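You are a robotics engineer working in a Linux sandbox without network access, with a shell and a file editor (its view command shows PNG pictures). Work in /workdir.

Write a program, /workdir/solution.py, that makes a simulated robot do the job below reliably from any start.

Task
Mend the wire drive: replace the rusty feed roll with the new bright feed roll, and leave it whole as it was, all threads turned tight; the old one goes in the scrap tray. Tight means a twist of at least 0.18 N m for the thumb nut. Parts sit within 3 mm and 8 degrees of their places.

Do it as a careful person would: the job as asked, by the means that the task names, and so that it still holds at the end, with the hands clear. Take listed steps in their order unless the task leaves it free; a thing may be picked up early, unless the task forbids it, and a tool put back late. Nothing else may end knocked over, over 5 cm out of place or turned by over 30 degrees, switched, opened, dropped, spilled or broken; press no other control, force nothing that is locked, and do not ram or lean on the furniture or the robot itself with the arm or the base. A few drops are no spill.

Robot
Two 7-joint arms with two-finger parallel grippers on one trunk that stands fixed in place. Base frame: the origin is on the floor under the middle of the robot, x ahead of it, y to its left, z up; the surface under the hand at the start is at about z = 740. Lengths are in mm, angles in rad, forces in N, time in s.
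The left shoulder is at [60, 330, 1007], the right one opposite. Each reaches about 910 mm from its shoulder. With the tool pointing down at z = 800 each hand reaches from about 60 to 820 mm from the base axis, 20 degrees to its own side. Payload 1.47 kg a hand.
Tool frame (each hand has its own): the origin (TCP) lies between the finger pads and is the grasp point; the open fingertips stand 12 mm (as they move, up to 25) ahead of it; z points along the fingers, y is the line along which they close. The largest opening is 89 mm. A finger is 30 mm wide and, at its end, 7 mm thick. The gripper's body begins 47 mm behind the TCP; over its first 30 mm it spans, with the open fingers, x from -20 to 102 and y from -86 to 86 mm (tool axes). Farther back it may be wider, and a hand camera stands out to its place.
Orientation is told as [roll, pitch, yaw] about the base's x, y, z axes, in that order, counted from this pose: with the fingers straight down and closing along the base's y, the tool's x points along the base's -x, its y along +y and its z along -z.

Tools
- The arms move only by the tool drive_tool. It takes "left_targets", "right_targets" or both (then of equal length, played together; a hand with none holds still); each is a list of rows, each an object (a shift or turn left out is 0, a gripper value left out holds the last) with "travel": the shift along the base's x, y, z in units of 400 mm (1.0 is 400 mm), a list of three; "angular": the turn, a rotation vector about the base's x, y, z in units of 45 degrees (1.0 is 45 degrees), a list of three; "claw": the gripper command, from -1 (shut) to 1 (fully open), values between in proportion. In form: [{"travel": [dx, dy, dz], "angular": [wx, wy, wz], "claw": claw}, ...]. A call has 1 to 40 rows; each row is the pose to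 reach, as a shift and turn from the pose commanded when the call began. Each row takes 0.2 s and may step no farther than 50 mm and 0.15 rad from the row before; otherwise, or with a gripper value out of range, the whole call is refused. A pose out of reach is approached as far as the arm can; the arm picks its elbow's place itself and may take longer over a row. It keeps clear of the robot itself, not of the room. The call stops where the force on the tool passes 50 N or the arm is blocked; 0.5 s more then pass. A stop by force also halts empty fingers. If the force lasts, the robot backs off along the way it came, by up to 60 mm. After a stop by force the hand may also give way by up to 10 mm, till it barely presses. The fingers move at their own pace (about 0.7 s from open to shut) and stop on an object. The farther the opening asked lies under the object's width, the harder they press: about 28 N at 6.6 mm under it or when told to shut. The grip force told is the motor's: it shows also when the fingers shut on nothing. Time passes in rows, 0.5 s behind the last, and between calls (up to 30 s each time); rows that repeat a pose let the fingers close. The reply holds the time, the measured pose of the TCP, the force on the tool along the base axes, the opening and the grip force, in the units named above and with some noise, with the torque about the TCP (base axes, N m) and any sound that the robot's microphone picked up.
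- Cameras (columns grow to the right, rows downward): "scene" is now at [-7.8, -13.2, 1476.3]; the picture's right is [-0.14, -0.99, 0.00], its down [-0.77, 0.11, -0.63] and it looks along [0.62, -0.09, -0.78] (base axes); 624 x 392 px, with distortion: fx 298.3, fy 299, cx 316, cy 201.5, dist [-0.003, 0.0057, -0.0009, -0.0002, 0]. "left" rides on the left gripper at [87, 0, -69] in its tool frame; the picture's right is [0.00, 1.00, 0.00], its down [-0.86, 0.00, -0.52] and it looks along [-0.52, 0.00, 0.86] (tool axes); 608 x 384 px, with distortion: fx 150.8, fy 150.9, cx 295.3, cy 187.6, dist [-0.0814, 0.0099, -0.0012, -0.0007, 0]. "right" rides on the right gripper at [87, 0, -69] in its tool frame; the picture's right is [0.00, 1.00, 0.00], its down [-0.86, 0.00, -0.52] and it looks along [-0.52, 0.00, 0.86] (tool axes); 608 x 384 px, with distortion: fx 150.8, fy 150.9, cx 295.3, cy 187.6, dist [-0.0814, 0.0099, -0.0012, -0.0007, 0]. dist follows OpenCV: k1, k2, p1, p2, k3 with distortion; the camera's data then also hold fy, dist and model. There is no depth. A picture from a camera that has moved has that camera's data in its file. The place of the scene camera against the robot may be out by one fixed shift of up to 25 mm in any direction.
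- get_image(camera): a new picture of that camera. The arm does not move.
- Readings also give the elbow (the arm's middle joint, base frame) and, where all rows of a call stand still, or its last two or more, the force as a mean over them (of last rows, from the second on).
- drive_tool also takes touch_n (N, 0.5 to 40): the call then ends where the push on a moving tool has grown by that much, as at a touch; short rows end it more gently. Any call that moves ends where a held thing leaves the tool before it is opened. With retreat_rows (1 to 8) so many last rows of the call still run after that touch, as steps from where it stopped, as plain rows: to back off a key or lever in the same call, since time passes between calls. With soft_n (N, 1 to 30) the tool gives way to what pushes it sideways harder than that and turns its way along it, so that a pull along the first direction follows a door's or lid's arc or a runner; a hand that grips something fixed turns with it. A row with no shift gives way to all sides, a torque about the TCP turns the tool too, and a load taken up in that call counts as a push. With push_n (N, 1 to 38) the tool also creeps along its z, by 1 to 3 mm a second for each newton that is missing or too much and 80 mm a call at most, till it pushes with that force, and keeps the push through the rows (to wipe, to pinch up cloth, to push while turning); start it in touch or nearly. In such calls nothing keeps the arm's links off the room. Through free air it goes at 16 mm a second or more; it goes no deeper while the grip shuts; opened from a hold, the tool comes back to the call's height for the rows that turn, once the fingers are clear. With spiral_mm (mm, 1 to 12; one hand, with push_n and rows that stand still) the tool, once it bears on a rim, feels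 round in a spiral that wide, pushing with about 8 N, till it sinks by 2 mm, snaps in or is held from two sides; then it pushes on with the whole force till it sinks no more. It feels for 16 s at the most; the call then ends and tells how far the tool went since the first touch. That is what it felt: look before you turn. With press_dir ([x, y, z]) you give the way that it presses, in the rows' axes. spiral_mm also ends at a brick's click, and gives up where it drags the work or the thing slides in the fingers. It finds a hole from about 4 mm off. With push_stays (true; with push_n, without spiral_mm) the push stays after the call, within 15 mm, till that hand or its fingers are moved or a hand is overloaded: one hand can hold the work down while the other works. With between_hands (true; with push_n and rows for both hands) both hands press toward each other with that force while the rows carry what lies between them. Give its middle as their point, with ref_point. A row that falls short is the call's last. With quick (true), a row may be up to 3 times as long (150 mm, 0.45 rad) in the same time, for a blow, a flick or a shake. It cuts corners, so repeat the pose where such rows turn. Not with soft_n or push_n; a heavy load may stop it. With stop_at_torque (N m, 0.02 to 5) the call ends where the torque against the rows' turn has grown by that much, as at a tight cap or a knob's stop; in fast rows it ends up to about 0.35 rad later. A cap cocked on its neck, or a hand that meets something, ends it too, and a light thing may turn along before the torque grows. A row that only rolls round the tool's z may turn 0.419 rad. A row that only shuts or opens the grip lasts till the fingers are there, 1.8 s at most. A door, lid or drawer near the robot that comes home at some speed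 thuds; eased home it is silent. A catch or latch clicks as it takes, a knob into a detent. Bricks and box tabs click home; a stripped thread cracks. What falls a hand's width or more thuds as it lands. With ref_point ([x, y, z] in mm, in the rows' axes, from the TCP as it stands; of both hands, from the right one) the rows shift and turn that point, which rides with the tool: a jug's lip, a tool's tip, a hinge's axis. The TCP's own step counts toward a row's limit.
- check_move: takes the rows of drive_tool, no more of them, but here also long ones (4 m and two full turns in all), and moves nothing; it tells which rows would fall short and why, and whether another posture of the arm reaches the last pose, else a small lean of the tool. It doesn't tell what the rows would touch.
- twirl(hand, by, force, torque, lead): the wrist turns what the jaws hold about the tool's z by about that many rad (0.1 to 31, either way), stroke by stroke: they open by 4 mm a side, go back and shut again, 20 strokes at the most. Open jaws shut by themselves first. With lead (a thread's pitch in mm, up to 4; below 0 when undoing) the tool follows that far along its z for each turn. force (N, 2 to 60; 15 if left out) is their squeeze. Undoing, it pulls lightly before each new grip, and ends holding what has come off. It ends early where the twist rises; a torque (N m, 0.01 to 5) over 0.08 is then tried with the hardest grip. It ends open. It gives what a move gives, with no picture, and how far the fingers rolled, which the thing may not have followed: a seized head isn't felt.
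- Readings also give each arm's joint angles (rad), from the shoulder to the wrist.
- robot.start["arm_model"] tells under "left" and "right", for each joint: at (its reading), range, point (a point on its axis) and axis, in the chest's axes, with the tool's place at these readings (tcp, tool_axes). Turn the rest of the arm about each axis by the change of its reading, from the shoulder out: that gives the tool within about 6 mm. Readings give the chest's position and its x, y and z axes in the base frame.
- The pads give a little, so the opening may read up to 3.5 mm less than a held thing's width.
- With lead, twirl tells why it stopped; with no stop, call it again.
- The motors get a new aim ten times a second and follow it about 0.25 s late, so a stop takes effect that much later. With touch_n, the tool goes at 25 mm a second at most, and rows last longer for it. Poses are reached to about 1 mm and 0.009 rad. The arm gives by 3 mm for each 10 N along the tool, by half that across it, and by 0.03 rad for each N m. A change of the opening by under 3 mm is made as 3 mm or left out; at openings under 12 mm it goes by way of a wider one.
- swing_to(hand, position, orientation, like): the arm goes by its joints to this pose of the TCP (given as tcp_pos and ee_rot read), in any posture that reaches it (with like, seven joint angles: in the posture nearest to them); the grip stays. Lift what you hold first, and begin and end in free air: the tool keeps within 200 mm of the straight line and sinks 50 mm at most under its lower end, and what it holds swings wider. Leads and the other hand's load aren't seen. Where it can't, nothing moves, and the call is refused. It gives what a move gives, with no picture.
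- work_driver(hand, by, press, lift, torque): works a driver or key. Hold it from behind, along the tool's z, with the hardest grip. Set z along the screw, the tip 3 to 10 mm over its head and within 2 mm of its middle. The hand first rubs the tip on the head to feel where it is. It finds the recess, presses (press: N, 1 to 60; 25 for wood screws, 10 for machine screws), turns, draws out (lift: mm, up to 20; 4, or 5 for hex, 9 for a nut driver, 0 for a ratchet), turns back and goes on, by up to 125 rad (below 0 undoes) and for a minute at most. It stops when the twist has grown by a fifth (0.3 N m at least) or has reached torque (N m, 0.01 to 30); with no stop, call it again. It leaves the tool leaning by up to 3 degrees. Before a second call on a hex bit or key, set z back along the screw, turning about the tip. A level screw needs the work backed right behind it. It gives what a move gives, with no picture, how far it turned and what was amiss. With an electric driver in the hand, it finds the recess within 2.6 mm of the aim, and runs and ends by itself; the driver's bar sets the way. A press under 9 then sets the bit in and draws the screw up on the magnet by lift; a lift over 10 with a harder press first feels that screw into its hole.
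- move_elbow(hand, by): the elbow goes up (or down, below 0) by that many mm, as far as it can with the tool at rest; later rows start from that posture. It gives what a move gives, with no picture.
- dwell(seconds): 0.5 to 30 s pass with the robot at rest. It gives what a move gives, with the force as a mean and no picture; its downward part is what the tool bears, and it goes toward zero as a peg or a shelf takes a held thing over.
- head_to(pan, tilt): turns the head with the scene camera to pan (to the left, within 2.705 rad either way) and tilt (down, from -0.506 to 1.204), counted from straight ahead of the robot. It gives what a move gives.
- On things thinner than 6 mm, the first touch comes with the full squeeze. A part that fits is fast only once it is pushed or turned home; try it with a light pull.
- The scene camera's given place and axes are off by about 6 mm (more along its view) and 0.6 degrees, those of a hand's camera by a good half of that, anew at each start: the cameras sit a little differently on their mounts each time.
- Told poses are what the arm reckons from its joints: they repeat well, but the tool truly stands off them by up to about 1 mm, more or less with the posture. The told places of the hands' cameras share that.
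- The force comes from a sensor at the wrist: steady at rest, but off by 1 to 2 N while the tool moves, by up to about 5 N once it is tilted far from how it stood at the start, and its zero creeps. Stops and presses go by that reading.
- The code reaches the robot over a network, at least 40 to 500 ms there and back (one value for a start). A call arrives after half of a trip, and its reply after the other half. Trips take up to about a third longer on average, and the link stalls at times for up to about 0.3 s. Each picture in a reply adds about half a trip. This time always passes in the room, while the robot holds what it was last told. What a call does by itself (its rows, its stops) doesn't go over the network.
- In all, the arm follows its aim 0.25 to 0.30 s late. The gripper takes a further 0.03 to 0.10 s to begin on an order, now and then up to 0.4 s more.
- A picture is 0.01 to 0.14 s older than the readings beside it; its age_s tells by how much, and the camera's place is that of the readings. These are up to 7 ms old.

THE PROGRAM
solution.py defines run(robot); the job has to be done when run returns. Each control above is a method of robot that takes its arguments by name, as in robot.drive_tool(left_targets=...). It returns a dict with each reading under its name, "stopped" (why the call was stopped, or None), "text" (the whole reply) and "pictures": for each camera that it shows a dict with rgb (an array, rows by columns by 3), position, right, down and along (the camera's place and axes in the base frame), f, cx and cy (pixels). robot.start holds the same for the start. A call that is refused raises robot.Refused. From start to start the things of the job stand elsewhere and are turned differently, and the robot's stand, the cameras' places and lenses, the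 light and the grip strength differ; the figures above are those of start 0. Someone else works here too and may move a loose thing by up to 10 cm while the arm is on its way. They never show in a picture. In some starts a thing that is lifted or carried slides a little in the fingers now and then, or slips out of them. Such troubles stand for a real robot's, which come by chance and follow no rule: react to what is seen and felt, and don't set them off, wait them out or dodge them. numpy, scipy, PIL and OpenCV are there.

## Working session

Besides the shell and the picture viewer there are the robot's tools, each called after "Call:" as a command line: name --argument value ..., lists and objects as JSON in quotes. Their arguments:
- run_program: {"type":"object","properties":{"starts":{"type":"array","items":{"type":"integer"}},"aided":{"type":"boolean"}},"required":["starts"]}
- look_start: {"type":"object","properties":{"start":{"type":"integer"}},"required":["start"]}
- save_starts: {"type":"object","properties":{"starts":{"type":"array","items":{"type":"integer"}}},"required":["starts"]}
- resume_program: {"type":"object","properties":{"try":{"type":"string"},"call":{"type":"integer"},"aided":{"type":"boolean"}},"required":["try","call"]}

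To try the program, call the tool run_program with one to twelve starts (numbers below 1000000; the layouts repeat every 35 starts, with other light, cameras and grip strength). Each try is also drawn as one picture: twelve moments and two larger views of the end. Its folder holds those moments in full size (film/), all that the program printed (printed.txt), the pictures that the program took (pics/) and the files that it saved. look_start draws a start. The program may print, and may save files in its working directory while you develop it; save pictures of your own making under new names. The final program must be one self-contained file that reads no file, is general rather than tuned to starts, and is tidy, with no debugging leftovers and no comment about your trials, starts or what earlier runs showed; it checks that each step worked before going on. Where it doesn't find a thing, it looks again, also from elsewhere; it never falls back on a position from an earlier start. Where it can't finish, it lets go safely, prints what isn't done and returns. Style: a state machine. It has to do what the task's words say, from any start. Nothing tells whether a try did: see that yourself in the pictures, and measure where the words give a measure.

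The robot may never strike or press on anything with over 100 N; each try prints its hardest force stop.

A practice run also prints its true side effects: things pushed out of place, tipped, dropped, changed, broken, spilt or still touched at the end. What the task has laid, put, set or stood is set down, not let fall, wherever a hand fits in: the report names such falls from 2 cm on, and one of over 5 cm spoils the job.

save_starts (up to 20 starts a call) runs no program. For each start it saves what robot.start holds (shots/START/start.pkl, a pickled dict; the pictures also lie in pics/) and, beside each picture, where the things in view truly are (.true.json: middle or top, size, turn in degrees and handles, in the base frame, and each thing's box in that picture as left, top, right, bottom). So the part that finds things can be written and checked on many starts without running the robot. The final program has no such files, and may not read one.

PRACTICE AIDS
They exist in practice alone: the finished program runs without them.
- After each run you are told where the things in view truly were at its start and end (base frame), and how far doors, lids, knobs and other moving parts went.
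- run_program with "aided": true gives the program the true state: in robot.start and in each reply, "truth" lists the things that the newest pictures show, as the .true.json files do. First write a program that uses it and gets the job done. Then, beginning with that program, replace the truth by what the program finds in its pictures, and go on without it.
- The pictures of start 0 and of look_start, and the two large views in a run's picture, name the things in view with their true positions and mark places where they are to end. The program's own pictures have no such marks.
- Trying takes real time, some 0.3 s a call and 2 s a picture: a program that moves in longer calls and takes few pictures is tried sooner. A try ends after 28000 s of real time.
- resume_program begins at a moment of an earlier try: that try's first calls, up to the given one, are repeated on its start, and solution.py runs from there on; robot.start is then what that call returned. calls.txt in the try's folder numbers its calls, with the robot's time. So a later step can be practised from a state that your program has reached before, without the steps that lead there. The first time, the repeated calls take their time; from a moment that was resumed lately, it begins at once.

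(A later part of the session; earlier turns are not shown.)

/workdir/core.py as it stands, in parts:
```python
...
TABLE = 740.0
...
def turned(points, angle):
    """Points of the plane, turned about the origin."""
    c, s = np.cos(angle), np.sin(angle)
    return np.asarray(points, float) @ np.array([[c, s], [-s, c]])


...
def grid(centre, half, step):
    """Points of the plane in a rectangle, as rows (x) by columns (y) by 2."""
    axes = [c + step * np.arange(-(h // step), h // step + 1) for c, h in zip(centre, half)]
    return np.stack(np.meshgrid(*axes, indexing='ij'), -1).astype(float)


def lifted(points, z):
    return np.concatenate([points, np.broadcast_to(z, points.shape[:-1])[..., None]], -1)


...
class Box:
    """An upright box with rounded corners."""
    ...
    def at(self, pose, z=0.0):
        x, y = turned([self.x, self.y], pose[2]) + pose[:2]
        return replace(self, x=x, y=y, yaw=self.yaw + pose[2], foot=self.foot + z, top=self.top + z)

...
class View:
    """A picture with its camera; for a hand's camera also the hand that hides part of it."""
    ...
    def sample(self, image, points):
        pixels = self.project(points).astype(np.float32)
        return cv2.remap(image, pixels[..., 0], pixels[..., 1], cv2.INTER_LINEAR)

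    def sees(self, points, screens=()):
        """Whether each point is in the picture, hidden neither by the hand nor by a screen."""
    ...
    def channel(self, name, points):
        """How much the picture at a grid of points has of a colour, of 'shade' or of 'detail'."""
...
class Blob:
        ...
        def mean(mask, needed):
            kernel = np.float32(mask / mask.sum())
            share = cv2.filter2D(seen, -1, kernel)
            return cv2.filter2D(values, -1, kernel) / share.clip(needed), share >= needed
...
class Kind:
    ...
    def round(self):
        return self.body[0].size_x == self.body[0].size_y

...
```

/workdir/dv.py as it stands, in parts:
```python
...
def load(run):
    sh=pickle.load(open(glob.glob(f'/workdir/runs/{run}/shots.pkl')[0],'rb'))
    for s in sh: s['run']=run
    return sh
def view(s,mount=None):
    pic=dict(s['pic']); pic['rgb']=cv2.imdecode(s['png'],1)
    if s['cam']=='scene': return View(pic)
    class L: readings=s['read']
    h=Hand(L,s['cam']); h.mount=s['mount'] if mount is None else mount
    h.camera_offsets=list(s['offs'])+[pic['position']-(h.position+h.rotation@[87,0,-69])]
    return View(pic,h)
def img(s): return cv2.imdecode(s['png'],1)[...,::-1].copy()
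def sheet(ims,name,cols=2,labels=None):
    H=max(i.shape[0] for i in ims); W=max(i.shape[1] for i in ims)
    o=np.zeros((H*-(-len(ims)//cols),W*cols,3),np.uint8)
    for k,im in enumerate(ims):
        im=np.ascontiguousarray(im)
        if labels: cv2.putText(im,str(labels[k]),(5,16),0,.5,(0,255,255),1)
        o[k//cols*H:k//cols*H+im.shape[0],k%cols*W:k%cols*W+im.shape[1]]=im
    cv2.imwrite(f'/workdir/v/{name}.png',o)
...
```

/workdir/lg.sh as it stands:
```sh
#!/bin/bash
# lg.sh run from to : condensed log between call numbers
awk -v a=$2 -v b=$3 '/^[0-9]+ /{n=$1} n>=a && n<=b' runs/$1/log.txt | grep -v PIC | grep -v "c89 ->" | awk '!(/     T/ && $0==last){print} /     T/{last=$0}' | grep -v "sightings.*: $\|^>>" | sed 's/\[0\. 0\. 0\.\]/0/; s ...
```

```bash
cd /workdir && ls shots/14 shots/14/pics; cat shots/14/pics/*scene*.true.json | head -80; W=220 ./lg.sh 032_start189 0 60
```

```text
shots/14:
pics
start.pkl

shots/14/pics:
000_left.json
000_left.png
000_left.true.json
000_right.json
000_right.png
000_right.true.json
000_scene.json
000_scene.png
000_scene.true.json
{"time_s": 0.0, "things": [{"name": "bright feed roll", "centre": [668.0, -17.0, 817.0], "size": [37.0, 37.0, 14.0], "yaw": -90.0, "tilt": 0, "foot_top_z": [810.0, 824.0], "box": [286, 195, 296, 203]}, {"name": "bright feed roll", "centre": [756.0, 187.0, 747.0], "size": [37.0, 37.0, 14.0], "yaw": -41.0, "tilt": 0, "foot_top_z": [740.0, 754.0]}, {"name": "axle bridge", "centre": [668.0, -50.0, 841.0], "size": [90.0, 24.0, 9.0], "yaw": -90.0, "tilt": 0, "foot_top_z": [836.0, 845.0], "box": [288, 189, 312, 197]}, {"name": "thumb nut", "centre": [668.0, -17.0, 853.0], "size": [27.0, 27.0, 15.0], "yaw": -90.0, "tilt": 0, "foot_top_z": [845.0, 860.0], "box": [287, 187, 295, 194]}, {"name": "thumb nut",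 "centre": [668.0, -83.0, 853.0], "size": [27.0, 27.0, 15.0], "yaw": -90.0, "tilt": 0, "foot_top_z": [845.0, 860.0], "box": [304, 186, 312, 192]}, {"name": "finger guard", "centre": [660.0, -50.0, 865.0], "size": [192.0, 64.0, 50.0], "yaw": -90.0, "tilt": 0, "foot_top_z": [840.0, 890.0], "box": [273, 180, 327, 198]}, {"name": "rusty feed roll", "centre": [668.0, -83.0, 817.0], "size": [37.0, 37.0, 14.0], "yaw": -90.0, "tilt": 0, "foot_top_z": [810.0, 824.0], "box": [304, 193, 314, 201]}, {"name": "scrap", "top": [638.0, -310.0, 744.0], "size": [114.0, 94.0], "yaw": -90.0}, {"name": "scrap tray", "centre": [638.0, -310.0, 755.0], "size": [120.0, 100.0, 30.0], "yaw": -90.0, "tilt": 0, "foot_top_z": [740.0, 770.0], "box": [349, 194, 383, 219]}]}## LOCATE 
1 R t1 dwell -> [398.8, -234.7, 1075.6] [0.0, 0.0, 0.0] F [0.1, 0.0, -0.1] Tz 0.0 w 88.8 j7 -2.4 
2 L t3 swing_to -> [329.8, 320.1, 1080.2] [-0.003, 0.007, 1.575] F [-0.1, -0.2, -0.2] Tz 0.0 w 88.8 j7 -1.6 
3 R t6 swing_to -> [330.1, -319.7, 1079.9] [-0.002, -0.002, -1.571] F [0.0, 0.3, 0.0] Tz 0.0 w 88.8 j7 -1.5 
## SURVEY 
7 R t12 4r d[-57. 44. -10.] a0.04 -> [604.0, -12.1, 929.9] [0.0, 0.003, -0.157] F [0.0, 0.1, 0.0] Tz 0.02 w 88.8 j7 -2.4 
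9 R t15 9r d[ 52. -40. 0.] a-1.41 -> [656.3, -52.2, 930.2] [-0.002, 0.004, -1.569] F [-0.2, 0.0, 0.0] Tz -0.01 w 88.8 j7 -1.1 
11 R t17 8r d0 a-1.57 -> [656.2, -52.0, 929.2] [-0.002, -0.002, 3.142] F [0.0, 0.1, -0.2] Tz 0.01 w 88.8 j7 0.3 
13 R t20 8r d0 a-1.57 -> [656.0, -52.2, 930.2] [-0.003, -0.002, 1.571] F [0.0, -0.1, 0.0] Tz 0.0 w 88.8 j7 1.8 
 sightings 1s: 1.01 [755.81 186.18 -0.01] | 0.39 [753.81 162.18 -0.01] | 0.34 [587.81 118.18 -0.01] | 0.31 [335.81 42.18 -0.01]
 drive [667.81 -49.82 -0.01] mount [ 2.25 1.56 -2.85] [-0.08 0.05 0.01] new [755.81 186.18 -0.01] rusty (0, -33.0)
## TAKE_OFF finger guard
15 R t26 14r d[ 3.8 2.2 -7. ] a3.14 c36 -> [659.8, -49.7, 922.9] [0.002, -0.002, -1.581] F [0.0, 0.0, 0.1] Tz 0.0 w 35.5 j7 -1.1 
16 R t28 7r d[ 0. 0. -24.5] a0.00 touch_n=6 -> [659.9, -49.7, 897.9] [0.002, -0.002, -1.581] F [-0.3, 0.1, -0.1] Tz 0.01 w 35.5 j7 -1.1 
17 R t30 1r d0 a0.00 c0 -> [660.2, -49.7, 898.5] [0.004, -0.002, -1.578] F [0.5, 0.1, 0.4] Tz 0.09 w 16.1 j7 -1.1 
18 R t32 6r d[ 0. 0. 21.] a0.00 touch_n=15 -> [659.6, -49.5, 919.2] [0.002, -0.002, -1.581] F [0.0, -0.1, -0.7] Tz -0.01 w 16.1 j7 -1.1 heard: pop
## LAY finger guard
19 R t37 19r d[-237. 1.3 -96. ] a0.00 -> [422.7, -48.8, 823.6] [-0.003, 0.0, -1.574] F [0.0, 0.1, -0.7] Tz 0.0 w 16.1 j7 -0.9 
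20 R t39 9r d[ 0. 0. -33.] a0.00 touch_n=3 -> [422.7, -48.2, 798.3] [-0.002, 0.0, -1.574] F [0.2, -0.1, -0.2] Tz 0.0 w 16.1 j7 -0.9  9 (right hand): TOUCH
21 R t40 1r d0 a0.00 c36 -> [422.7, -48.2, 798.2] [-0.003, 0.0, -1.574] F [0.1, 0.0, 0.4] Tz 0.01 w 36.0 j7 -0.9 
## UNSCREW left thumb nut
22 R t44 13r d[245.2 31.6 95.7] a0.00 c39 -> [668.2, -16.9, 894.4] [0.0, 0.002, -1.574] F [0.1, 0.0, 0.3] Tz 0.01 w 39.1 j7 -1.1 
23 R t46 6r d[ 0. 0. -20.1] a0.00 touch_n=6 -> [668.1, -16.8, 874.3] [0.0, 0.002, -1.574] F [0.3, -0.1, 0.6] Tz 0.01 w 39.1 j7 -1.1 
24 R t47 1r d0 a0.00 c0 -> [668.2, -16.8, 874.0] [0.0, 0.002, -1.574] F [1.0, 0.5, -0.1] Tz 0.01 w 27.1 j7 -1.1 
25 R t48 1r d0 a0.00 c39 -> [668.2, -16.8, 873.9] [0.0, 0.002, -1.574] F [0.1, 0.1, 0.0] Tz 0.01 w 39.1 j7 -1.1 
26 R t50 5r d0 a-1.57 -> [667.9, -17.0, 873.9] [-0.002, 0.002, 3.134] F [0.2, 0.0, 0.2] Tz 0.02 w 39.1 j7 0.4 
27 R t51 1r d0 a0.00 c0 -> [668.0, -17.1, 874.2] [-0.002, 0.002, 3.136] F [-0.5, -0.5, 0.5] Tz 0.01 w 27.1 j7 0.4 
28 R t52 1r d[ 0.1 -0.3 0. ] a0.00 -> [668.0, -17.1, 874.2] [-0.002, 0.002, 3.136] F [0.3, -0.2, 0.6] Tz 0.01 w 27.1 j7 0.4 
29 R t53 1r d0 a0.00 c39 -> [667.9, -17.1, 874.1] [-0.002, 0.002, 3.136] F [0.1, -0.1, 0.2] Tz 0.01 w 39.1 j7 0.4 
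30 R t55 7r d0 a-2.31 -> [668.2, -17.1, 874.2] [0.0, -0.002, 0.827] F [-0.1, -0.2, 0.2] Tz 0.0 w 39.1 j7 2.6 
31 R t56 1r d0 a0.00 c0 -> [668.3, -17.2, 874.3] [0.002, -0.002, 0.827] F [-1.7, 0.2, 0.7] Tz 0.02 w 26.8 j7 2.6 
32 R t60 16r d[0. 0. 1.1] a5.40 -> [668.1, -17.2, 875.4] [0.0, -0.002, -0.054] F [0.4, -0.1, -0.4] Tz 0.01 w 26.8 j7 -2.5 
33 R t62 4r d[0. 0. 3.5] a0.00 -> [668.1, -17.1, 875.4] [-0.002, -0.002, -0.056] F [0.7, -0.3, -6.2] Tz -0.02 w 26.8 j7 -2.5 
34 R t62 1r d[ 0. 0. -3.5] a0.00 -> [668.1, -17.1, 875.5] [0.0, -0.002, -0.056] F [-1.3, -0.5, -2.3] Tz -0.02 w 26.4 j7 -2.5 
35 R t64 1r d0 a0.00 c39 -> [668.2, -17.1, 875.7] [0.0, -0.002, -0.056] F [0.0, -0.1, 0.1] Tz 0.0 w 38.9 j7 -2.5 
36 R t67 14r d0 a-5.21 -> [668.3, -17.3, 874.6] [0.0, 0.002, 1.017] F [-0.2, -0.2, 0.2] Tz 0.01 w 38.9 j7 2.4 
37 R t68 1r d0 a0.00 c0 -> [667.9, -16.9, 874.8] [0.002, 0.002, 1.019] F [-0.7, 0.0, 0.6] Tz 0.0 w 26.8 j7 2.4 
38 R t72 16r d[0. 0. 1.1] a5.40 -> [668.0, -17.2, 875.7] [0.004, -0.002, 0.132] F [0.1, -0.4, 0.1] Tz 0.01 w 26.8 j7 -2.7 
39 R t74 4r d[0. 0. 3.5] a0.00 -> [668.1, -17.1, 875.7] [0.002, -0.002, 0.132] F [1.5, 0.8, -8.2] Tz -0.02 w 26.8 j7 -2.7 
40 R t75 1r d[ 0. 0. -3.5] a0.00 -> [668.1, -17.2, 875.7] [0.004, -0.002, 0.132] F [-1.9, -1.0, -3.3] Tz -0.01 w 26.8 j7 -2.7 
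41 R t76 1r d0 a0.00 c39 -> [668.2, -17.1, 876.0] [0.004, -0.002, 0.132] F [0.0, 0.1, 0.2] Tz 0.0 w 38.9 j7 -2.7 
42 R t80 15r d0 a-5.39 -> [667.8, -16.8, 876.6] [0.0, -0.004, 1.03] F [-0.1, 0.1, 0.3] Tz 0.0 w 38.9 j7 2.4 
43 R t81 1r d0 a0.00 c0 -> [667.9, -17.3, 876.1] [0.0, -0.002, 1.03] F [0.5, -0.4, 0.1] Tz -0.02 w 26.8 j7 2.4 
44 R t85 16r d[0. 0. 1.1] a5.40 -> [667.8, -17.0, 877.0] [-0.005, 0.002, 0.147] F [0.1, 0.1, 0.1] Tz 0.01 w 26.8 j7 -2.7 
45 R t87 4r d[0. 0. 3.5] a0.00 -> [667.8, -17.0, 877.1] [-0.005, 0.002, 0.147] F [2.1, 1.5, -4.7] Tz 0.01 w 26.8 j7 -2.7 
46 R t88 1r d[ 0. 0. -3.5] a0.00 -> [667.7, -17.0, 877.1] [-0.007, 0.002, 0.145] F [-0.5, 0.1, -1.2] Tz 0.02 w 26.8 j7 -2.7 
47 R t89 1r d0 a0.00 c39 -> [667.8, -17.2, 877.2] [0.002, -0.002, 0.145] F [-0.3, -0.2, 0.2] Tz 0.01 w 38.9 j7 -2.7 
48 R t93 15r d0 a-5.40 -> [668.2, -16.9, 878.6] [0.0, 0.0, 1.03] F [-0.1, -0.1, 0.1] Tz 0.01 w 38.9 j7 2.4 
49 R t95 1r d0 a0.00 c0 -> [668.2, -16.8, 878.2] [0.0, -0.002, 1.03] F [-0.3, -0.2, 1.9] Tz 0.0 w 27.1 j7 2.4 
50 R t99 16r d[0. 0. 1.1] a5.40 -> [668.1, -17.1, 879.2] [0.0, 0.0, 0.15] F [-0.1, -0.8, 2.4] Tz -0.02 w 27.1 j7 -2.7 
51 R t101 4r d[0. 0. 3.5] a0.00 -> [668.1, -17.1, 879.3] [0.0, 0.0, 0.15] F [1.2, 0.1, -6.3] Tz 0.02 w 27.1 j7 -2.7 
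52 R t102 1r d[ 0. 0. -3.5] a0.00 -> [668.1, -17.1, 879.3] [0.0, 0.0, 0.148] F [-1.9, -1.3, -0.1] Tz 0.02 w 27.1 j7 -2.7 
53 R t103 1r d0 a0.00 c39 -> [668.0, -17.1, 878.0] [0.0, 0.0, 0.148] F [-0.2, -0.1, 0.0] Tz 0.0 w 39.1 j7 -2.7 
54 R t107 15r d0 a-5.41 -> [667.5, -17.6, 878.3] [0.0, -0.004, 1.017] F [-0.1, -0.2, 0.0] Tz 0.01 w 39.1 j7 2.4 
55 R t108 1r d0 a0.00 c0 -> [667.9, -17.7, 878.6] [0.0, -0.002, 1.017] F [0.4, -0.2, 0.2] Tz 0.01 w 26.8 j7 2.4 
56 R t112 16r d[0. 0. 1.1] a5.40 -> [667.8, -17.1, 879.6] [0.003, 0.004, 0.141] F [-3.0, -1.2, 0.9] Tz -0.03 w 26.8 j7 -2.7 
57 R t113 4r d[0. 0. 3.5] a0.00 -> [667.8, -17.1, 879.6] [0.005, 0.003, 0.136] F [0.1, 0.4, -6.5] Tz 0.01 w 26.8 j7 -2.7 
58 R t114 1r d[ 0. 0. -3.5] a0.00 -> [667.8, -17.1, 879.6] [0.005, 0.005, 0.136] F [-4.8, -2.1, -2.7] Tz -0.01 w 26.8 j7 -2.7 
59 R t117 1r d0 a0.00 c39 -> [667.9, -17.1, 879.8] [0.007, 0.005, 0.134] F [0.0, -0.3, 0.2] Tz 0.0 w 38.9 j7 -2.7 
60 R t121 15r d0 a-5.40 -> [667.9, -17.1, 878.7] [0.0, -0.002, 1.016] F [-0.1, -0.3, 0.0] Tz 0.0 w 38.9 j7 2.4 
```

```bash
cd /workdir && cat > t29.py <<'E'
import json,glob,numpy as np
for n in range(35):
    th=[]
    for f in glob.glob(f'shots/{n}/pics/*.true.json'): th+=json.load(open(f))['things']
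    br=[t for t in th if t['name']=='axle bridge'][0]
    new={tuple(t['centre']) for t in th if t['name']=='bright feed roll' and t['centre'][2]<760}
    names={t['name'] for t in th}
    print(n,br['centre'][:2],br['yaw'],[(c[:2],(c[0]-br['centre'][0],c[1]-br['centre'][1])) for c in new], names-{'axle bridge','bright feed roll','thumb nut','finger guard','rusty feed roll','scrap','scrap tray'})
E
python3 t29.py; W=200 ./lg.sh 032_start189 185 230
```

```text
0 [618.0, 50.0] -90.0 [((487.0, 140.0), (-131.0, 90.0))] set()
1 [668.0, 100.0] -90.0 [((485.0, 234.0), (-183.0, 134.0))] set()
2 [668.0, 50.0] -90.0 [((504.0, 161.0), (-164.0, 111.0))] set()
3 [668.0, -50.0] -90.0 [((528.0, -116.0), (-140.0, -66.0))] set()
4 [618.0, 0.0] -90.0 [((535.0, 220.0), (-83.0, 220.0))] set()
5 [618.0, 100.0] -90.0 [((586.0, 296.0), (-32.0, 196.0))] set()
6 [618.0, 50.0] -90.0 [((434.0, 241.0), (-184.0, 191.0))] set()
7 [668.0, 50.0] -90.0 [((684.0, 318.0), (16.0, 268.0))] set()
8 [618.0, 100.0] -90.0 [((430.0, 257.0), (-188.0, 157.0))] set()
9 [668.0, 50.0] -90.0 [((594.0, 242.0), (-74.0, 192.0))] set()
10 [668.0, -100.0] -90.0 [((675.0, 124.0), (7.0, 224.0))] set()
11 [618.0, 50.0] -90.0 [((469.0, 103.0), (-149.0, 53.0))] set()
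12 [618.0, 200.0] -90.0 [((417.0, 251.0), (-201.0, 51.0))] set()
13 [618.0, 100.0] -90.0 [((448.0, 251.0), (-170.0, 151.0))] set()
14 [668.0, -50.0] -90.0 [((756.0, 187.0), (88.0, 237.0))] set()
15 [618.0, 0.0] -90.0 [((606.0, 234.0), (-12.0, 234.0))] set()
16 [668.0, -50.0] -90.0 [((542.0, 90.0), (-126.0, 140.0))] set()
17 [618.0, 0.0] -90.0 [((477.0, 75.0), (-141.0, 75.0))] set()
18 [668.0, 50.0] -90.0 [((554.0, 239.0), (-114.0, 189.0))] set()
19 [618.0, 0.0] -90.0 [((525.0, 244.0), (-93.0, 244.0))] set()
20 [618.0, 0.0] -90.0 [((616.0, 207.0), (-2.0, 207.0))] set()
21 [618.0, 0.0] -90.0 [((630.0, 234.0), (12.0, 234.0))] set()
22 [618.0, 100.0] -90.0 [((507.0, 57.0), (-111.0, -43.0))] set()
23 [618.0, 100.0] -90.0 [((520.0, 252.0), (-98.0, 152.0))] set()
24 [668.0, 50.0] -90.0 [((585.0, 99.0), (-83.0, 49.0))] set()
25 [668.0, 150.0] -90.0 [((475.0, 178.0), (-193.0, 28.0))] set()
26 [618.0, 100.0] -90.0 [((438.0, 113.0), (-180.0, 13.0))] set()
27 [668.0, -100.0] -90.0 [((653.0, 105.0), (-15.0, 205.0))] set()
28 [668.0, 50.0] -90.0 [((642.0, 312.0), (-26.0, 262.0))] set()
29 [618.0, 0.0] -90.0 [((511.0, 188.0), (-107.0, 188.0))] set()
30 [618.0, 50.0] -90.0 [((597.0, 271.0), (-21.0, 221.0))] set()
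31 [668.0, 50.0] -90.0 [((584.0, 241.0), (-84.0, 191.0))] set()
32 [668.0, -50.0] -90.0 [((525.0, -83.0), (-143.0, -33.0))] set()
33 [618.0, -50.0] -90.0 [((445.0, -163.0), (-173.0, -113.0))] set()
34 [618.0, 0.0] -90.0 [((628.0, 186.0), (10.0, 186.0))] set()
 sightings 1s: 0.39 r0 [78, 35] y-0 z90.0
201 R t412 19r d[-245.1 -286.6 50. ] a3.42 -> [420.3, -279.8, 960.2] [-0.002, 0.002, -1.567] F [0.0, -0.3, 0.4] Tz -0.01 w 88.3 j7 -1.1 
202 R t414 swing_to -> [330.2, -319.6, 1080.0] [0.004, 0.002, -1.574] F [0.0, -0.2, 0.3] Tz -0.01 w 88.3 j7 -1.5 
 sightings 3s: 0.47 r1 [-280, 354] y-75 z0.0 | 0.46 r0 [53, 46] y-0 z78.0 | 0.45 r0 [-205, 99] y-0 z32.0 | 0.43 r1 [36, 500] y15 z0.0 | 0.43 r0 [93, 72] y-0 z78.0
219 L t442 9r d[ 31.9 -23.9 131. ] a0.86 -> [419.2, 280.0, 960.5] [-0.005, -0.004, 1.569] F [0.0, -0.1, 0.2] Tz 0.0 w 88.8 j7 -0.9 
220 L t444 swing_to -> [329.9, 319.9, 1079.8] [0.002, 0.002, 1.569] F [0.4, 0.1, 0.4] Tz 0.0 w 88.8 j7 -1.6 
 sightings 0s: 0.41 r1 [-239, 69] y-60 z32.0
229 R t461 17r d[ -43.4 -328.9 99. ] a3.17 -> [419.6, -280.1, 960.3] [-0.002, 0.002, -1.571] F [0.1, -0.4, 0.3] Tz 0.0 w 88.3 j7 -0.9 
230 R t463 swing_to -> [329.8, -319.6, 1080.3] [0.004, -0.004, -1.573] F [0.1, -0.3, 0.5] Tz -0.01 w 88.3 j7 -1.5 
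```

```bash
cd /workdir && cat > t30.py <<'E'
from dv import *
sh=load('032_start189')
for i,s in enumerate(sh[:40]): print(i,s['n'],s['cam'],s['state'],s['part'],s['read'].get(s['cam']+'_tcp_pos'),s['read'].get(s['cam']+'_ee_rot'))
sheet([img(sh[i]) for i in (0,1,3,5)],'a',2,[0,1,3,5])
E
python3 t30.py
```

```text
0 4 scene locate None None None
1 6 right survey None [660.6, -55.6, 940.5] [0.002, 0.0, -0.204]
2 8 right survey None [604.0, -12.1, 929.9] [0.0, 0.003, -0.157]
3 10 right survey None [656.3, -52.2, 930.2] [-0.002, 0.004, -1.569]
4 12 right survey None [656.2, -52.0, 929.2] [-0.002, -0.002, 3.142]
5 14 right survey None [656.0, -52.2, 930.2] [-0.003, -0.002, 1.571]
6 159 right scrap rusty roll [645.7, -320.3, 899.9] [-0.002, -0.002, -1.573]
7 164 right scrap rusty roll [637.6, -310.3, 870.5] [0.0, -0.002, -1.573]
8 168 left search new roll [667.6, 186.0, 940.3] [-0.007, 0.005, 0.553]
9 170 left search new roll [668.1, 186.4, 940.3] [-0.002, 0.007, 2.125]
10 172 left search new roll [667.9, 186.6, 939.8] [0.0, 0.005, -2.59]
11 174 left search new roll [668.0, 186.6, 939.6] [-0.004, 0.003, -1.021]
12 178 right search new roll [667.9, -1.0, 917.3] [0.0, 0.002, -0.29]
13 180 right search new roll [668.1, -1.5, 917.1] [-0.002, 0.002, -1.861]
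14 182 right search new roll [668.2, -1.4, 917.0] [-0.002, 0.0, 2.848]
15 184 right search new roll [668.5, -1.1, 916.5] [-0.003, 0.0, 1.283]
16 186 right search new roll [667.6, -35.8, 893.0] [-0.004, 0.0, 1.237]
17 188 right search new roll [668.3, -35.9, 892.8] [-0.002, 0.002, 2.809]
18 190 right search new roll [667.7, -35.1, 892.9] [0.0, 0.0, -1.902]
19 192 right search new roll [667.9, -35.0, 893.1] [0.002, -0.002, -0.335]
20 194 right search new roll [664.7, 6.7, 909.5] [0.002, -0.002, -0.281]
21 196 right search new roll [665.4, 7.0, 909.5] [0.0, -0.002, -1.85]
22 198 right search new roll [665.3, 6.8, 910.1] [-0.003, -0.002, 2.862]
23 200 right search new roll [664.6, 7.2, 909.8] [0.0, 0.0, 1.295]
24 204 left search new roll [618.3, 219.6, 939.3] [0.002, 0.0, 0.59]
25 206 left search new roll [618.2, 219.6, 940.1] [0.002, 0.002, 2.162]
26 208 left search new roll [618.5, 220.1, 939.7] [0.003, 0.002, -2.548]
27 210 left search new roll [617.9, 219.7, 939.7] [0.0, 0.0, -0.979]
28 212 left search new roll [387.7, 303.8, 828.9] [-0.003, 0.002, -0.869]
29 214 left search new roll [388.1, 304.3, 828.8] [-0.002, 0.004, -2.435]
30 216 left search new roll [388.6, 304.0, 829.4] [0.0, 0.002, 2.276]
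31 218 left search new roll [388.5, 304.1, 829.2] [-0.003, 0.002, 0.708]
32 222 right search new roll [463.3, 49.0, 860.8] [-0.002, 0.002, -0.031]
33 224 right search new roll [463.3, 49.3, 860.7] [-0.002, 0.002, -1.599]
34 226 right search new roll [463.6, 49.3, 860.5] [-0.002, 0.0, 3.107]
35 228 right search new roll [463.3, 48.9, 861.2] [0.0, -0.002, 1.539]
36 232 left search new roll [668.1, 449.9, 829.2] [0.002, 0.001, 0.977]
37 234 left search new roll [667.9, 450.1, 828.6] [0.002, 0.004, 2.55]
38 236 left search new roll [668.3, 450.2, 828.9] [0.002, 0.0, -2.164]
39 238 left search new roll [668.1, 450.4, 829.3] [0.002, 0.002, -0.59]
```

View /workdir/v/a.png

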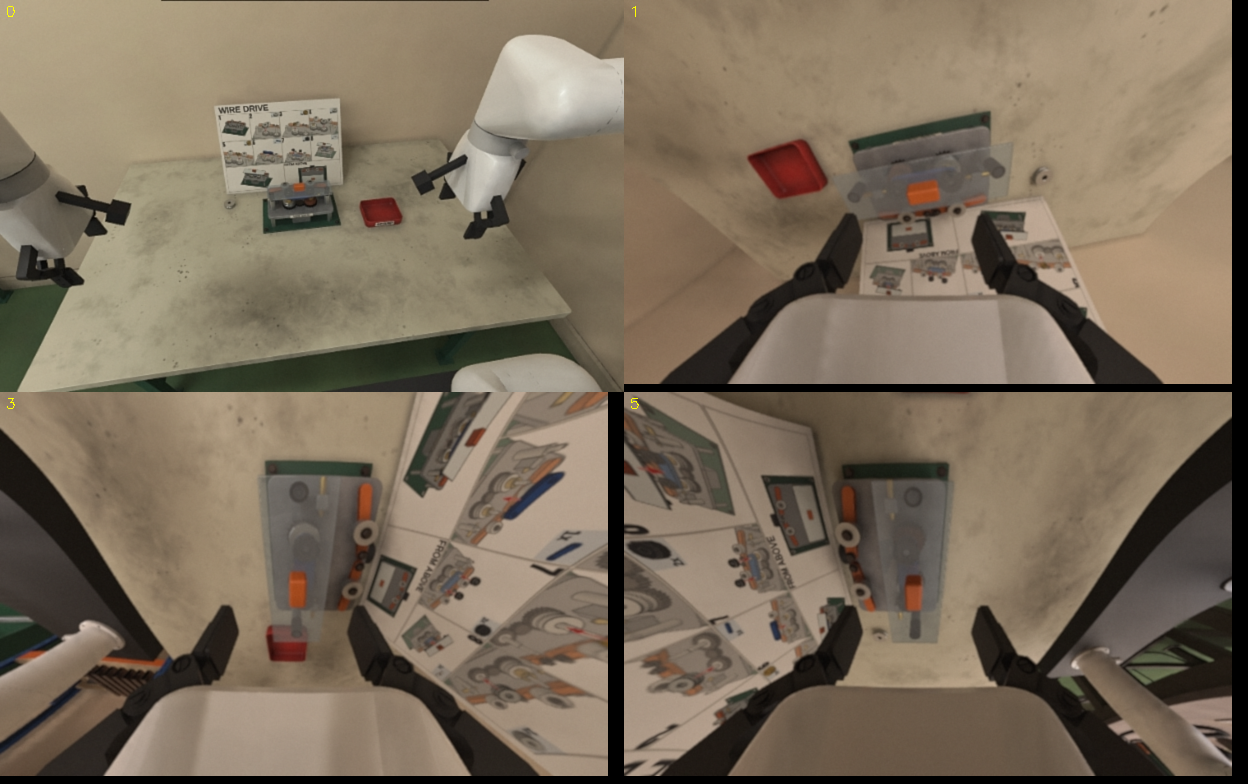

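```bash
cd /workdir && cat > t31.py <<'E'
from dv import *
from scipy.optimize import minimize
from multiprocessing import Pool
import os
def work(run):
    sh=load(run); sv=[s for s in sh if s['state']=='survey'][-5:]
    later=[s for s in sh if s['state']!='survey' and s['cam']==sv[0]['cam']][0]
    drive=later['drive']; V=[view(s,later['mount']) for s in sv]
    G=[cv2.GaussianBlur(np.log(v.rgb.sum(-1)+.1),(0,0),1.) for v in V]
    def pts(p,u,w):
        x0,yaw,lean=p
        loc=np.stack([w*np.sin(lean),u],-1)
        xy=drive[:2]+turned(turned(loc,yaw)+[x0,0],drive[2])
        return lifted(xy,740+w*np.cos(lean))
    U,Wd=np.meshgrid(np.arange(-150,151,3.),np.arange(40,230,3.))
    deck=[Box(170,260,0,150,x=22).at(drive,740)]
    def sc(p,blur=1.):
        P=pts(p,U,Wd); I=[];S=[]
        for v,g in zip(V,G):
            a=v.sample(g,P); a=cv2.GaussianBlur(a,(0,0),blur)-cv2.GaussianBlur(a,(0,0),5*blur); I.append(a); S.append(v.sees(P,deck))
        tot=0;n=0
        for i in range(5):
            for j in range(i):
                m=S[i]&S[j]
                if m.sum()>200:
                    tot+=m.sum()*np.corrcoef(I[i][m],I[j][m])[0,1]; n+=m.sum()
        return tot/max(n,1)
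    best=max(((sc((x,y,l),2.),(x,y,l)) for x in range(100,240,12) for y in (-.24,-.12,0,.12,.24) for l in (.2,.35,.5)))
    r=minimize(lambda q:-sc(q*[100,1,1]),np.array(best[1])/[100,1,1],method='Nelder-Mead',options=dict(initial_simplex=np.array(best[1])/[100,1,1]+np.vstack([np.zeros(3),np.eye(3)*.05]),xatol=2e-3,fatol=1e-3))
    p=r.x*[100,1,1]
    U2,W2=np.meshgrid(np.arange(360,-361,-2.),np.arange(380,-30,-2.)); P=pts(p,U2,W2)
    s0=View(dict(sh[0]['pic'],rgb=cv2.imdecode(sh[0]['png'],1)))
    im=s0.sample(img(sh[0]),P)
    return run,drive,p,-r.fun,im
if __name__=='__main__':
    runs=sorted(os.path.basename(r) for r in glob.glob('runs/03[012]_start*'))[:35]
    with Pool(os.cpu_count()) as pool: out=pool.map(work,runs)
    for run,drive,p,q,im in out: print(run,int(run[9:])%35,drive[:2].round(),'foot %.0f abs %.0f yaw %.1f lean %.1f q %.2f'%(p[0],p[0]+drive[0],np.degrees(p[1]),np.degrees(p[2]),q))
    sheet([o[4] for o in out[:16]],'a',4,[int(o[0][9:])%35 for o in out])
E
nproc; time OMP_NUM_THREADS=1 python3 t31.py
```

```text
2
030_start140 0 [618.  50.] foot 147 abs 765 yaw -4.5 lean 27.6 q 0.93
030_start141 1 [668. 100.] foot 160 abs 828 yaw -2.2 lean 23.6 q 0.77
030_start142 2 [667.  50.] foot 154 abs 821 yaw -0.0 lean 15.8 q 0.88
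030_start143 3 [669. -51.] foot 153 abs 822 yaw 0.0 lean 26.3 q 0.87
030_start144 4 [617.  -0.] foot 127 abs 744 yaw 3.2 lean 28.1 q 0.91
030_start145 5 [618.  99.] foot 146 abs 764 yaw -1.5 lean 28.7 q 0.93
030_start146 6 [618.  50.] foot 157 abs 775 yaw 5.3 lean 21.8 q 0.91
030_start147 7 [668.  51.] foot 156 abs 824 yaw -1.4 lean 18.2 q 0.83
030_start148 8 [618. 100.] foot 143 abs 761 yaw 5.7 lean 29.8 q 0.94
030_start149 9 [668.  49.] foot 159 abs 826 yaw 5.8 lean 21.2 q 0.92
030_start150 10 [ 668. -101.] foot 156 abs 824 yaw 4.3 lean 21.4 q 0.90
030_start151 11 [618.  50.] foot 153 abs 770 yaw 1.7 lean 23.3 q 0.88
031_start152 12 [617. 201.] foot 161 abs 778 yaw -1.7 lean 29.6 q 0.93
031_start153 13 [618.  99.] foot 168 abs 786 yaw 1.1 lean 25.1 q 0.89
031_start154 14 [668. -49.] foot 133 abs 801 yaw -2.0 lean 30.3 q 0.95
031_start155 15 [617.  -1.] foot 118 abs 735 yaw -0.8 lean 30.1 q 0.92
031_start156 16 [668. -50.] foot 150 abs 818 yaw -3.9 lean 27.6 q 0.86
031_start157 17 [618.   0.] foot 154 abs 771 yaw 7.9 lean 27.0 q 0.89
031_start158 18 [668.  50.] foot 136 abs 804 yaw 0.5 lean 28.3 q 0.93
031_start159 19 [618.  -0.] foot 129 abs 747 yaw -8.6 lean 28.8 q 0.91
031_start160 20 [618.   0.] foot 142 abs 760 yaw 3.2 lean 23.8 q 0.82
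031_start161 21 [618.  -0.] foot 152 abs 770 yaw 1.6 lean 27.5 q 0.91
031_start162 22 [618. 100.] foot 131 abs 749 yaw -7.8 lean 33.4 q 0.78
031_start163 23 [618. 100.] foot 147 abs 765 yaw 3.3 lean 28.6 q 0.75
032_start164 24 [668.  50.] foot 132 abs 800 yaw 3.5 lean 32.1 q 0.91
032_start165 25 [668. 150.] foot 131 abs 799 yaw 0.0 lean 26.0 q 0.92
032_start166 26 [618. 101.] foot 132 abs 749 yaw 1.1 lean 28.7 q 0.94
032_start167 27 [ 668. -100.] foot 139 abs 807 yaw 1.0 lean 30.8 q 0.91
032_start168 28 [668.  50.] foot 133 abs 801 yaw -8.8 lean 27.1 q 0.90
032_start169 29 [619.  -0.] foot 167 abs 786 yaw 2.2 lean 22.6 q 0.87
032_start170 30 [618.  50.] foot 148 abs 766 yaw -3.6 lean 28.4 q 0.80
032_start171 31 [668.  49.] foot 126 abs 794 yaw 3.2 lean 29.1 q 0.90
032_start172 32 [668. -50.] foot 158 abs 826 yaw -0.6 lean 29.8 q 0.89
032_start173 33 [618. -50.] foot 143 abs 761 yaw -7.4 lean 27.8 q 0.94
032_start174 34 [618.  -0.] foot 146 abs 764 yaw -0.5 lean 30.7 q 0.90
real	1m20.824s
user	2m16.705s
sys	0m0.296s
```

View /workdir/v/a.png

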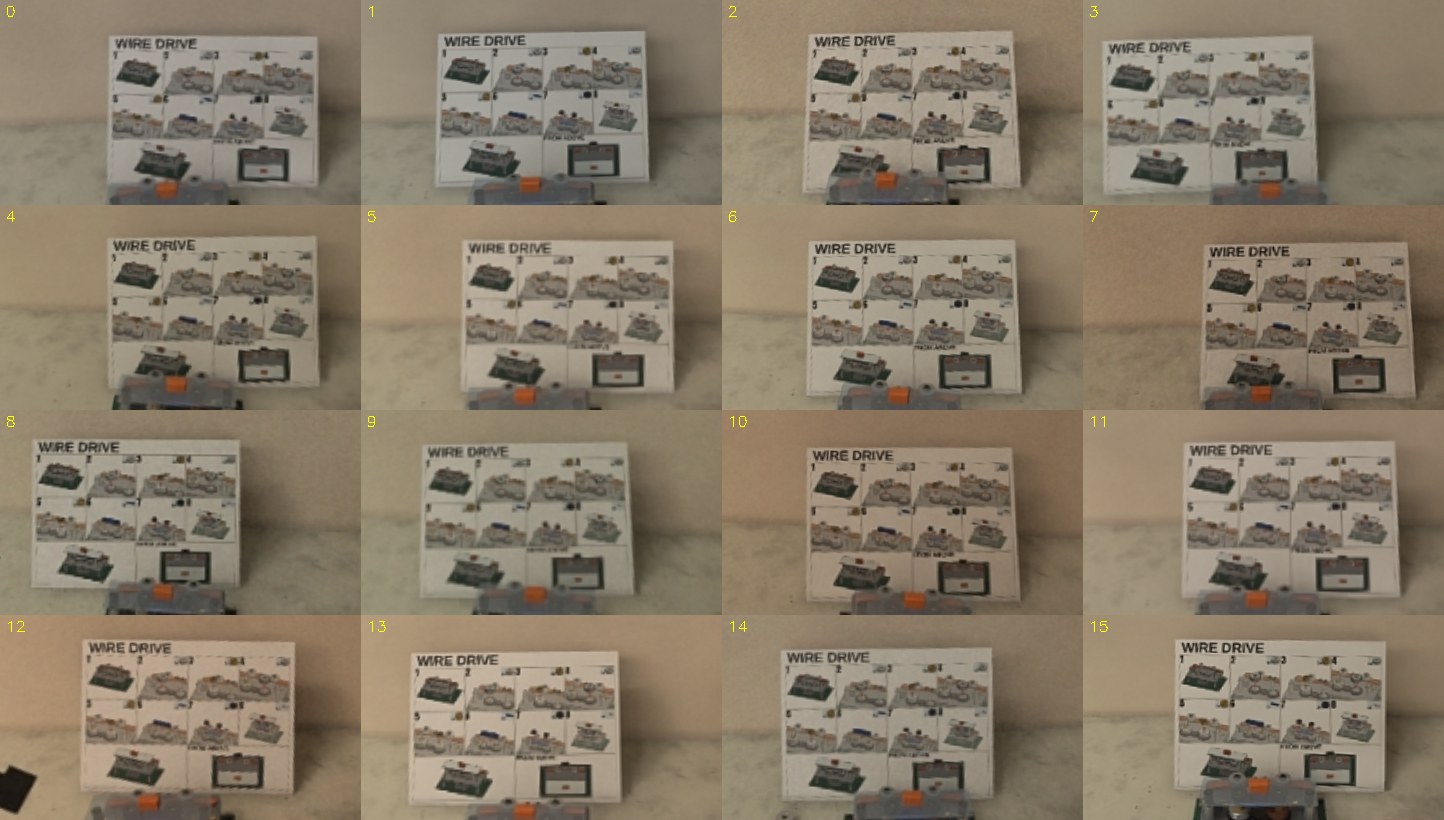

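```bash
cd /workdir && cat > t32.py <<'E'
from dv import *
from multiprocessing import Pool
import os,time
from itertools import product
def find_leaflet(views, drive):
    screens = [Box(170, 260, 0, 150, x=22).at(drive, TABLE)]

    def agreement(plane, half_width):
        z, y = np.moveaxis(grid((120, 0), (85, half_width), 4), -1, 0)
        x = plane[0] + plane[1] * y + plane[2] * (z - 120)
        points = lifted(drive[:2] + turned(np.stack([x, y], -1), drive[2]), TABLE + z)
        shades = [view.channel('shade', points) for view in views]
        marks = np.array([np.tanh(10 * (cv2.blur(shade, (3, 3)) - cv2.blur(shade, (15, 15))))
                          * view.sees(points, screens) for view, shade in zip(views, shades)])
        return (marks.sum(0) ** 2 - (marks ** 2).sum(0)).sum(0)
    plane = np.array([210, 0, 0.45])
    for steps, reach in (((8, 0.1, 0.12), (7, 1, 1)), ((4, 0.04, 0.06), (1, 1, 1)), ((2, 0.02, 0.03), (1, 1, 1))):
        trials = plane + np.array(list(product(*(range(-n, n + 1) for n in reach)))) * steps
        plane = max(trials, key=lambda trial: agreement(trial, 140).sum())
    prof=agreement(plane, 400)
    ys=4*np.arange(-100,101)
    s=np.convolve(prof.clip(0),np.ones(101),'same')
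    return plane, ys[s>0.98*s.max()].mean(), ys[s.argmax()],prof
def work(run):
    sh=load(run); sv=[s for s in sh if s['state']=='survey'][-5:]
    later=[s for s in sh if s['state']!='survey' and s['cam']==sv[0]['cam']][0]
    drive=later['drive']; V=[view(s,later['mount']) for s in sv]
    t=time.process_time(); plane,y,y2,prof=find_leaflet(V,drive); t=time.process_time()-t
    z,yy=np.moveaxis(grid((150,0),(150,400),2.5),-1,0); x=plane[0]+plane[1]*yy+plane[2]*(z-120)
    P=lifted(drive[:2]+turned(np.stack([x,yy],-1),drive[2]),740+z)
    acc=0;n=0
    for v,s in zip(V,sv):
        m=v.sees(P)[...,None]; acc=acc+v.sample(img(s),P)*m.astype(float); n=n+m
    im=np.uint8(acc/np.maximum(n,1))
    for e in (y-210,y+210): im[:,int(np.clip((e+400)/2.5,0,320))]=(0,0,255)
    im=np.ascontiguousarray(im[::-1,::-1])
    pl=np.int32(np.c_[np.linspace(320,0,201),110-prof/prof.max()*60]); cv2.polylines(im,[pl],False,(0,255,0))
    return run,plane,y,y2,t,im
if __name__=='__main__':
    runs=sorted(os.path.basename(r) for r in glob.glob('runs/03[012]_start*'))
    with Pool(2) as pool: out=pool.map(work,runs)
    for run,p,y,y2,t,im in out: print(run,int(run[9:])%35,'foot %.0f yaw %.1f lean %.1f y %.0f %.0f  %.1fs'%(p[0]-120*p[2],-np.degrees(np.arctan(p[1])),np.degrees(np.arctan(p[2])),y,y2,t))
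    sheet([o[5] for o in out],'a',4,[int(o[0][9:])%35 for o in out])
E
time OMP_NUM_THREADS=1 python3 t32.py
```

```text
030_start140 0 foot 176 yaw -1.1 lean 16.7 y 8 -68  1.6s
030_start141 1 foot 182 yaw -0.0 lean 15.1 y 0 -40  1.6s
030_start142 2 foot 143 yaw -0.0 lean 21.3 y 2 -72  1.6s
030_start143 3 foot 181 yaw -0.0 lean 13.5 y 2 80  1.6s
030_start144 4 foot 167 yaw 3.4 lean 13.5 y 14 -16  1.7s
030_start145 5 foot 178 yaw -2.3 lean 15.1 y 20 -40  1.6s
030_start146 6 foot 169 yaw 3.4 lean 13.5 y -20 -56  1.6s
030_start147 7 foot 147 yaw 1.1 lean 19.8 y -14 -72  1.6s
030_start148 8 foot 170 yaw -0.0 lean 18.3 y 2 -44  1.6s
030_start149 9 foot 163 yaw -0.0 lean 21.3 y 0 -44  1.6s
030_start150 10 foot 171 yaw 2.3 lean 13.5 y -22 -20  1.6s
030_start151 11 foot 175 yaw -0.0 lean 13.5 y 18 -48  1.6s
031_start152 12 foot 198 yaw -0.0 lean 15.1 y 10 -28  1.6s
031_start153 13 foot 193 yaw 4.6 lean 13.5 y 0 -44  1.7s
031_start154 14 foot 171 yaw -0.0 lean 13.5 y -10 -52  1.6s
031_start155 15 foot 161 yaw -2.3 lean 13.5 y 0 -76  1.6s
031_start156 16 foot 183 yaw -4.6 lean 13.5 y 2 -44  1.6s
031_start157 17 foot 183 yaw 4.6 lean 13.5 y -6 -52  1.6s
031_start158 18 foot 150 yaw -0.0 lean 22.8 y 2 -16  1.7s
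031_start159 19 foot 160 yaw -9.1 lean 16.7 y 12 -36  1.7s
031_start160 20 foot 129 yaw 2.3 lean 28.4 y -6 -20  1.6s
031_start161 21 foot 179 yaw -0.0 lean 13.5 y -10 -52  1.6s
031_start162 22 foot 174 yaw -5.7 lean 16.7 y 10 -28  1.7s
031_start163 23 foot 183 yaw 2.3 lean 13.5 y 0 -44  1.6s
032_start164 24 foot 170 yaw -0.0 lean 18.3 y 2 -40  1.6s
032_start165 25 foot 163 yaw 1.1 lean 13.5 y -12 -76  1.7s
032_start166 26 foot 171 yaw 1.1 lean 13.5 y 8 -76  1.6s
032_start167 27 foot 181 yaw -0.0 lean 13.5 y -14 -52  1.6s
032_start168 28 foot 165 yaw -5.7 lean 13.5 y 8 -52  1.7s
032_start169 29 foot 187 yaw 2.3 lean 13.5 y 2 84  1.6s
032_start170 30 foot 170 yaw -0.0 lean 18.3 y 12 -44  1.6s
032_start171 31 foot 165 yaw 3.4 lean 13.5 y 6 -20  1.6s
032_start172 32 foot 182 yaw -0.0 lean 18.3 y -12 -72  1.6s
032_start173 33 foot 177 yaw -6.8 lean 13.5 y 10 -44  1.6s
032_start174 34 foot 187 yaw -2.3 lean 13.5 y 10 -28  1.6s
032_start189 14 foot 152 yaw -0.0 lean 22.8 y -8 -16  1.6s
real	0m37.205s
user	1m3.378s
sys	0m0.612s
```

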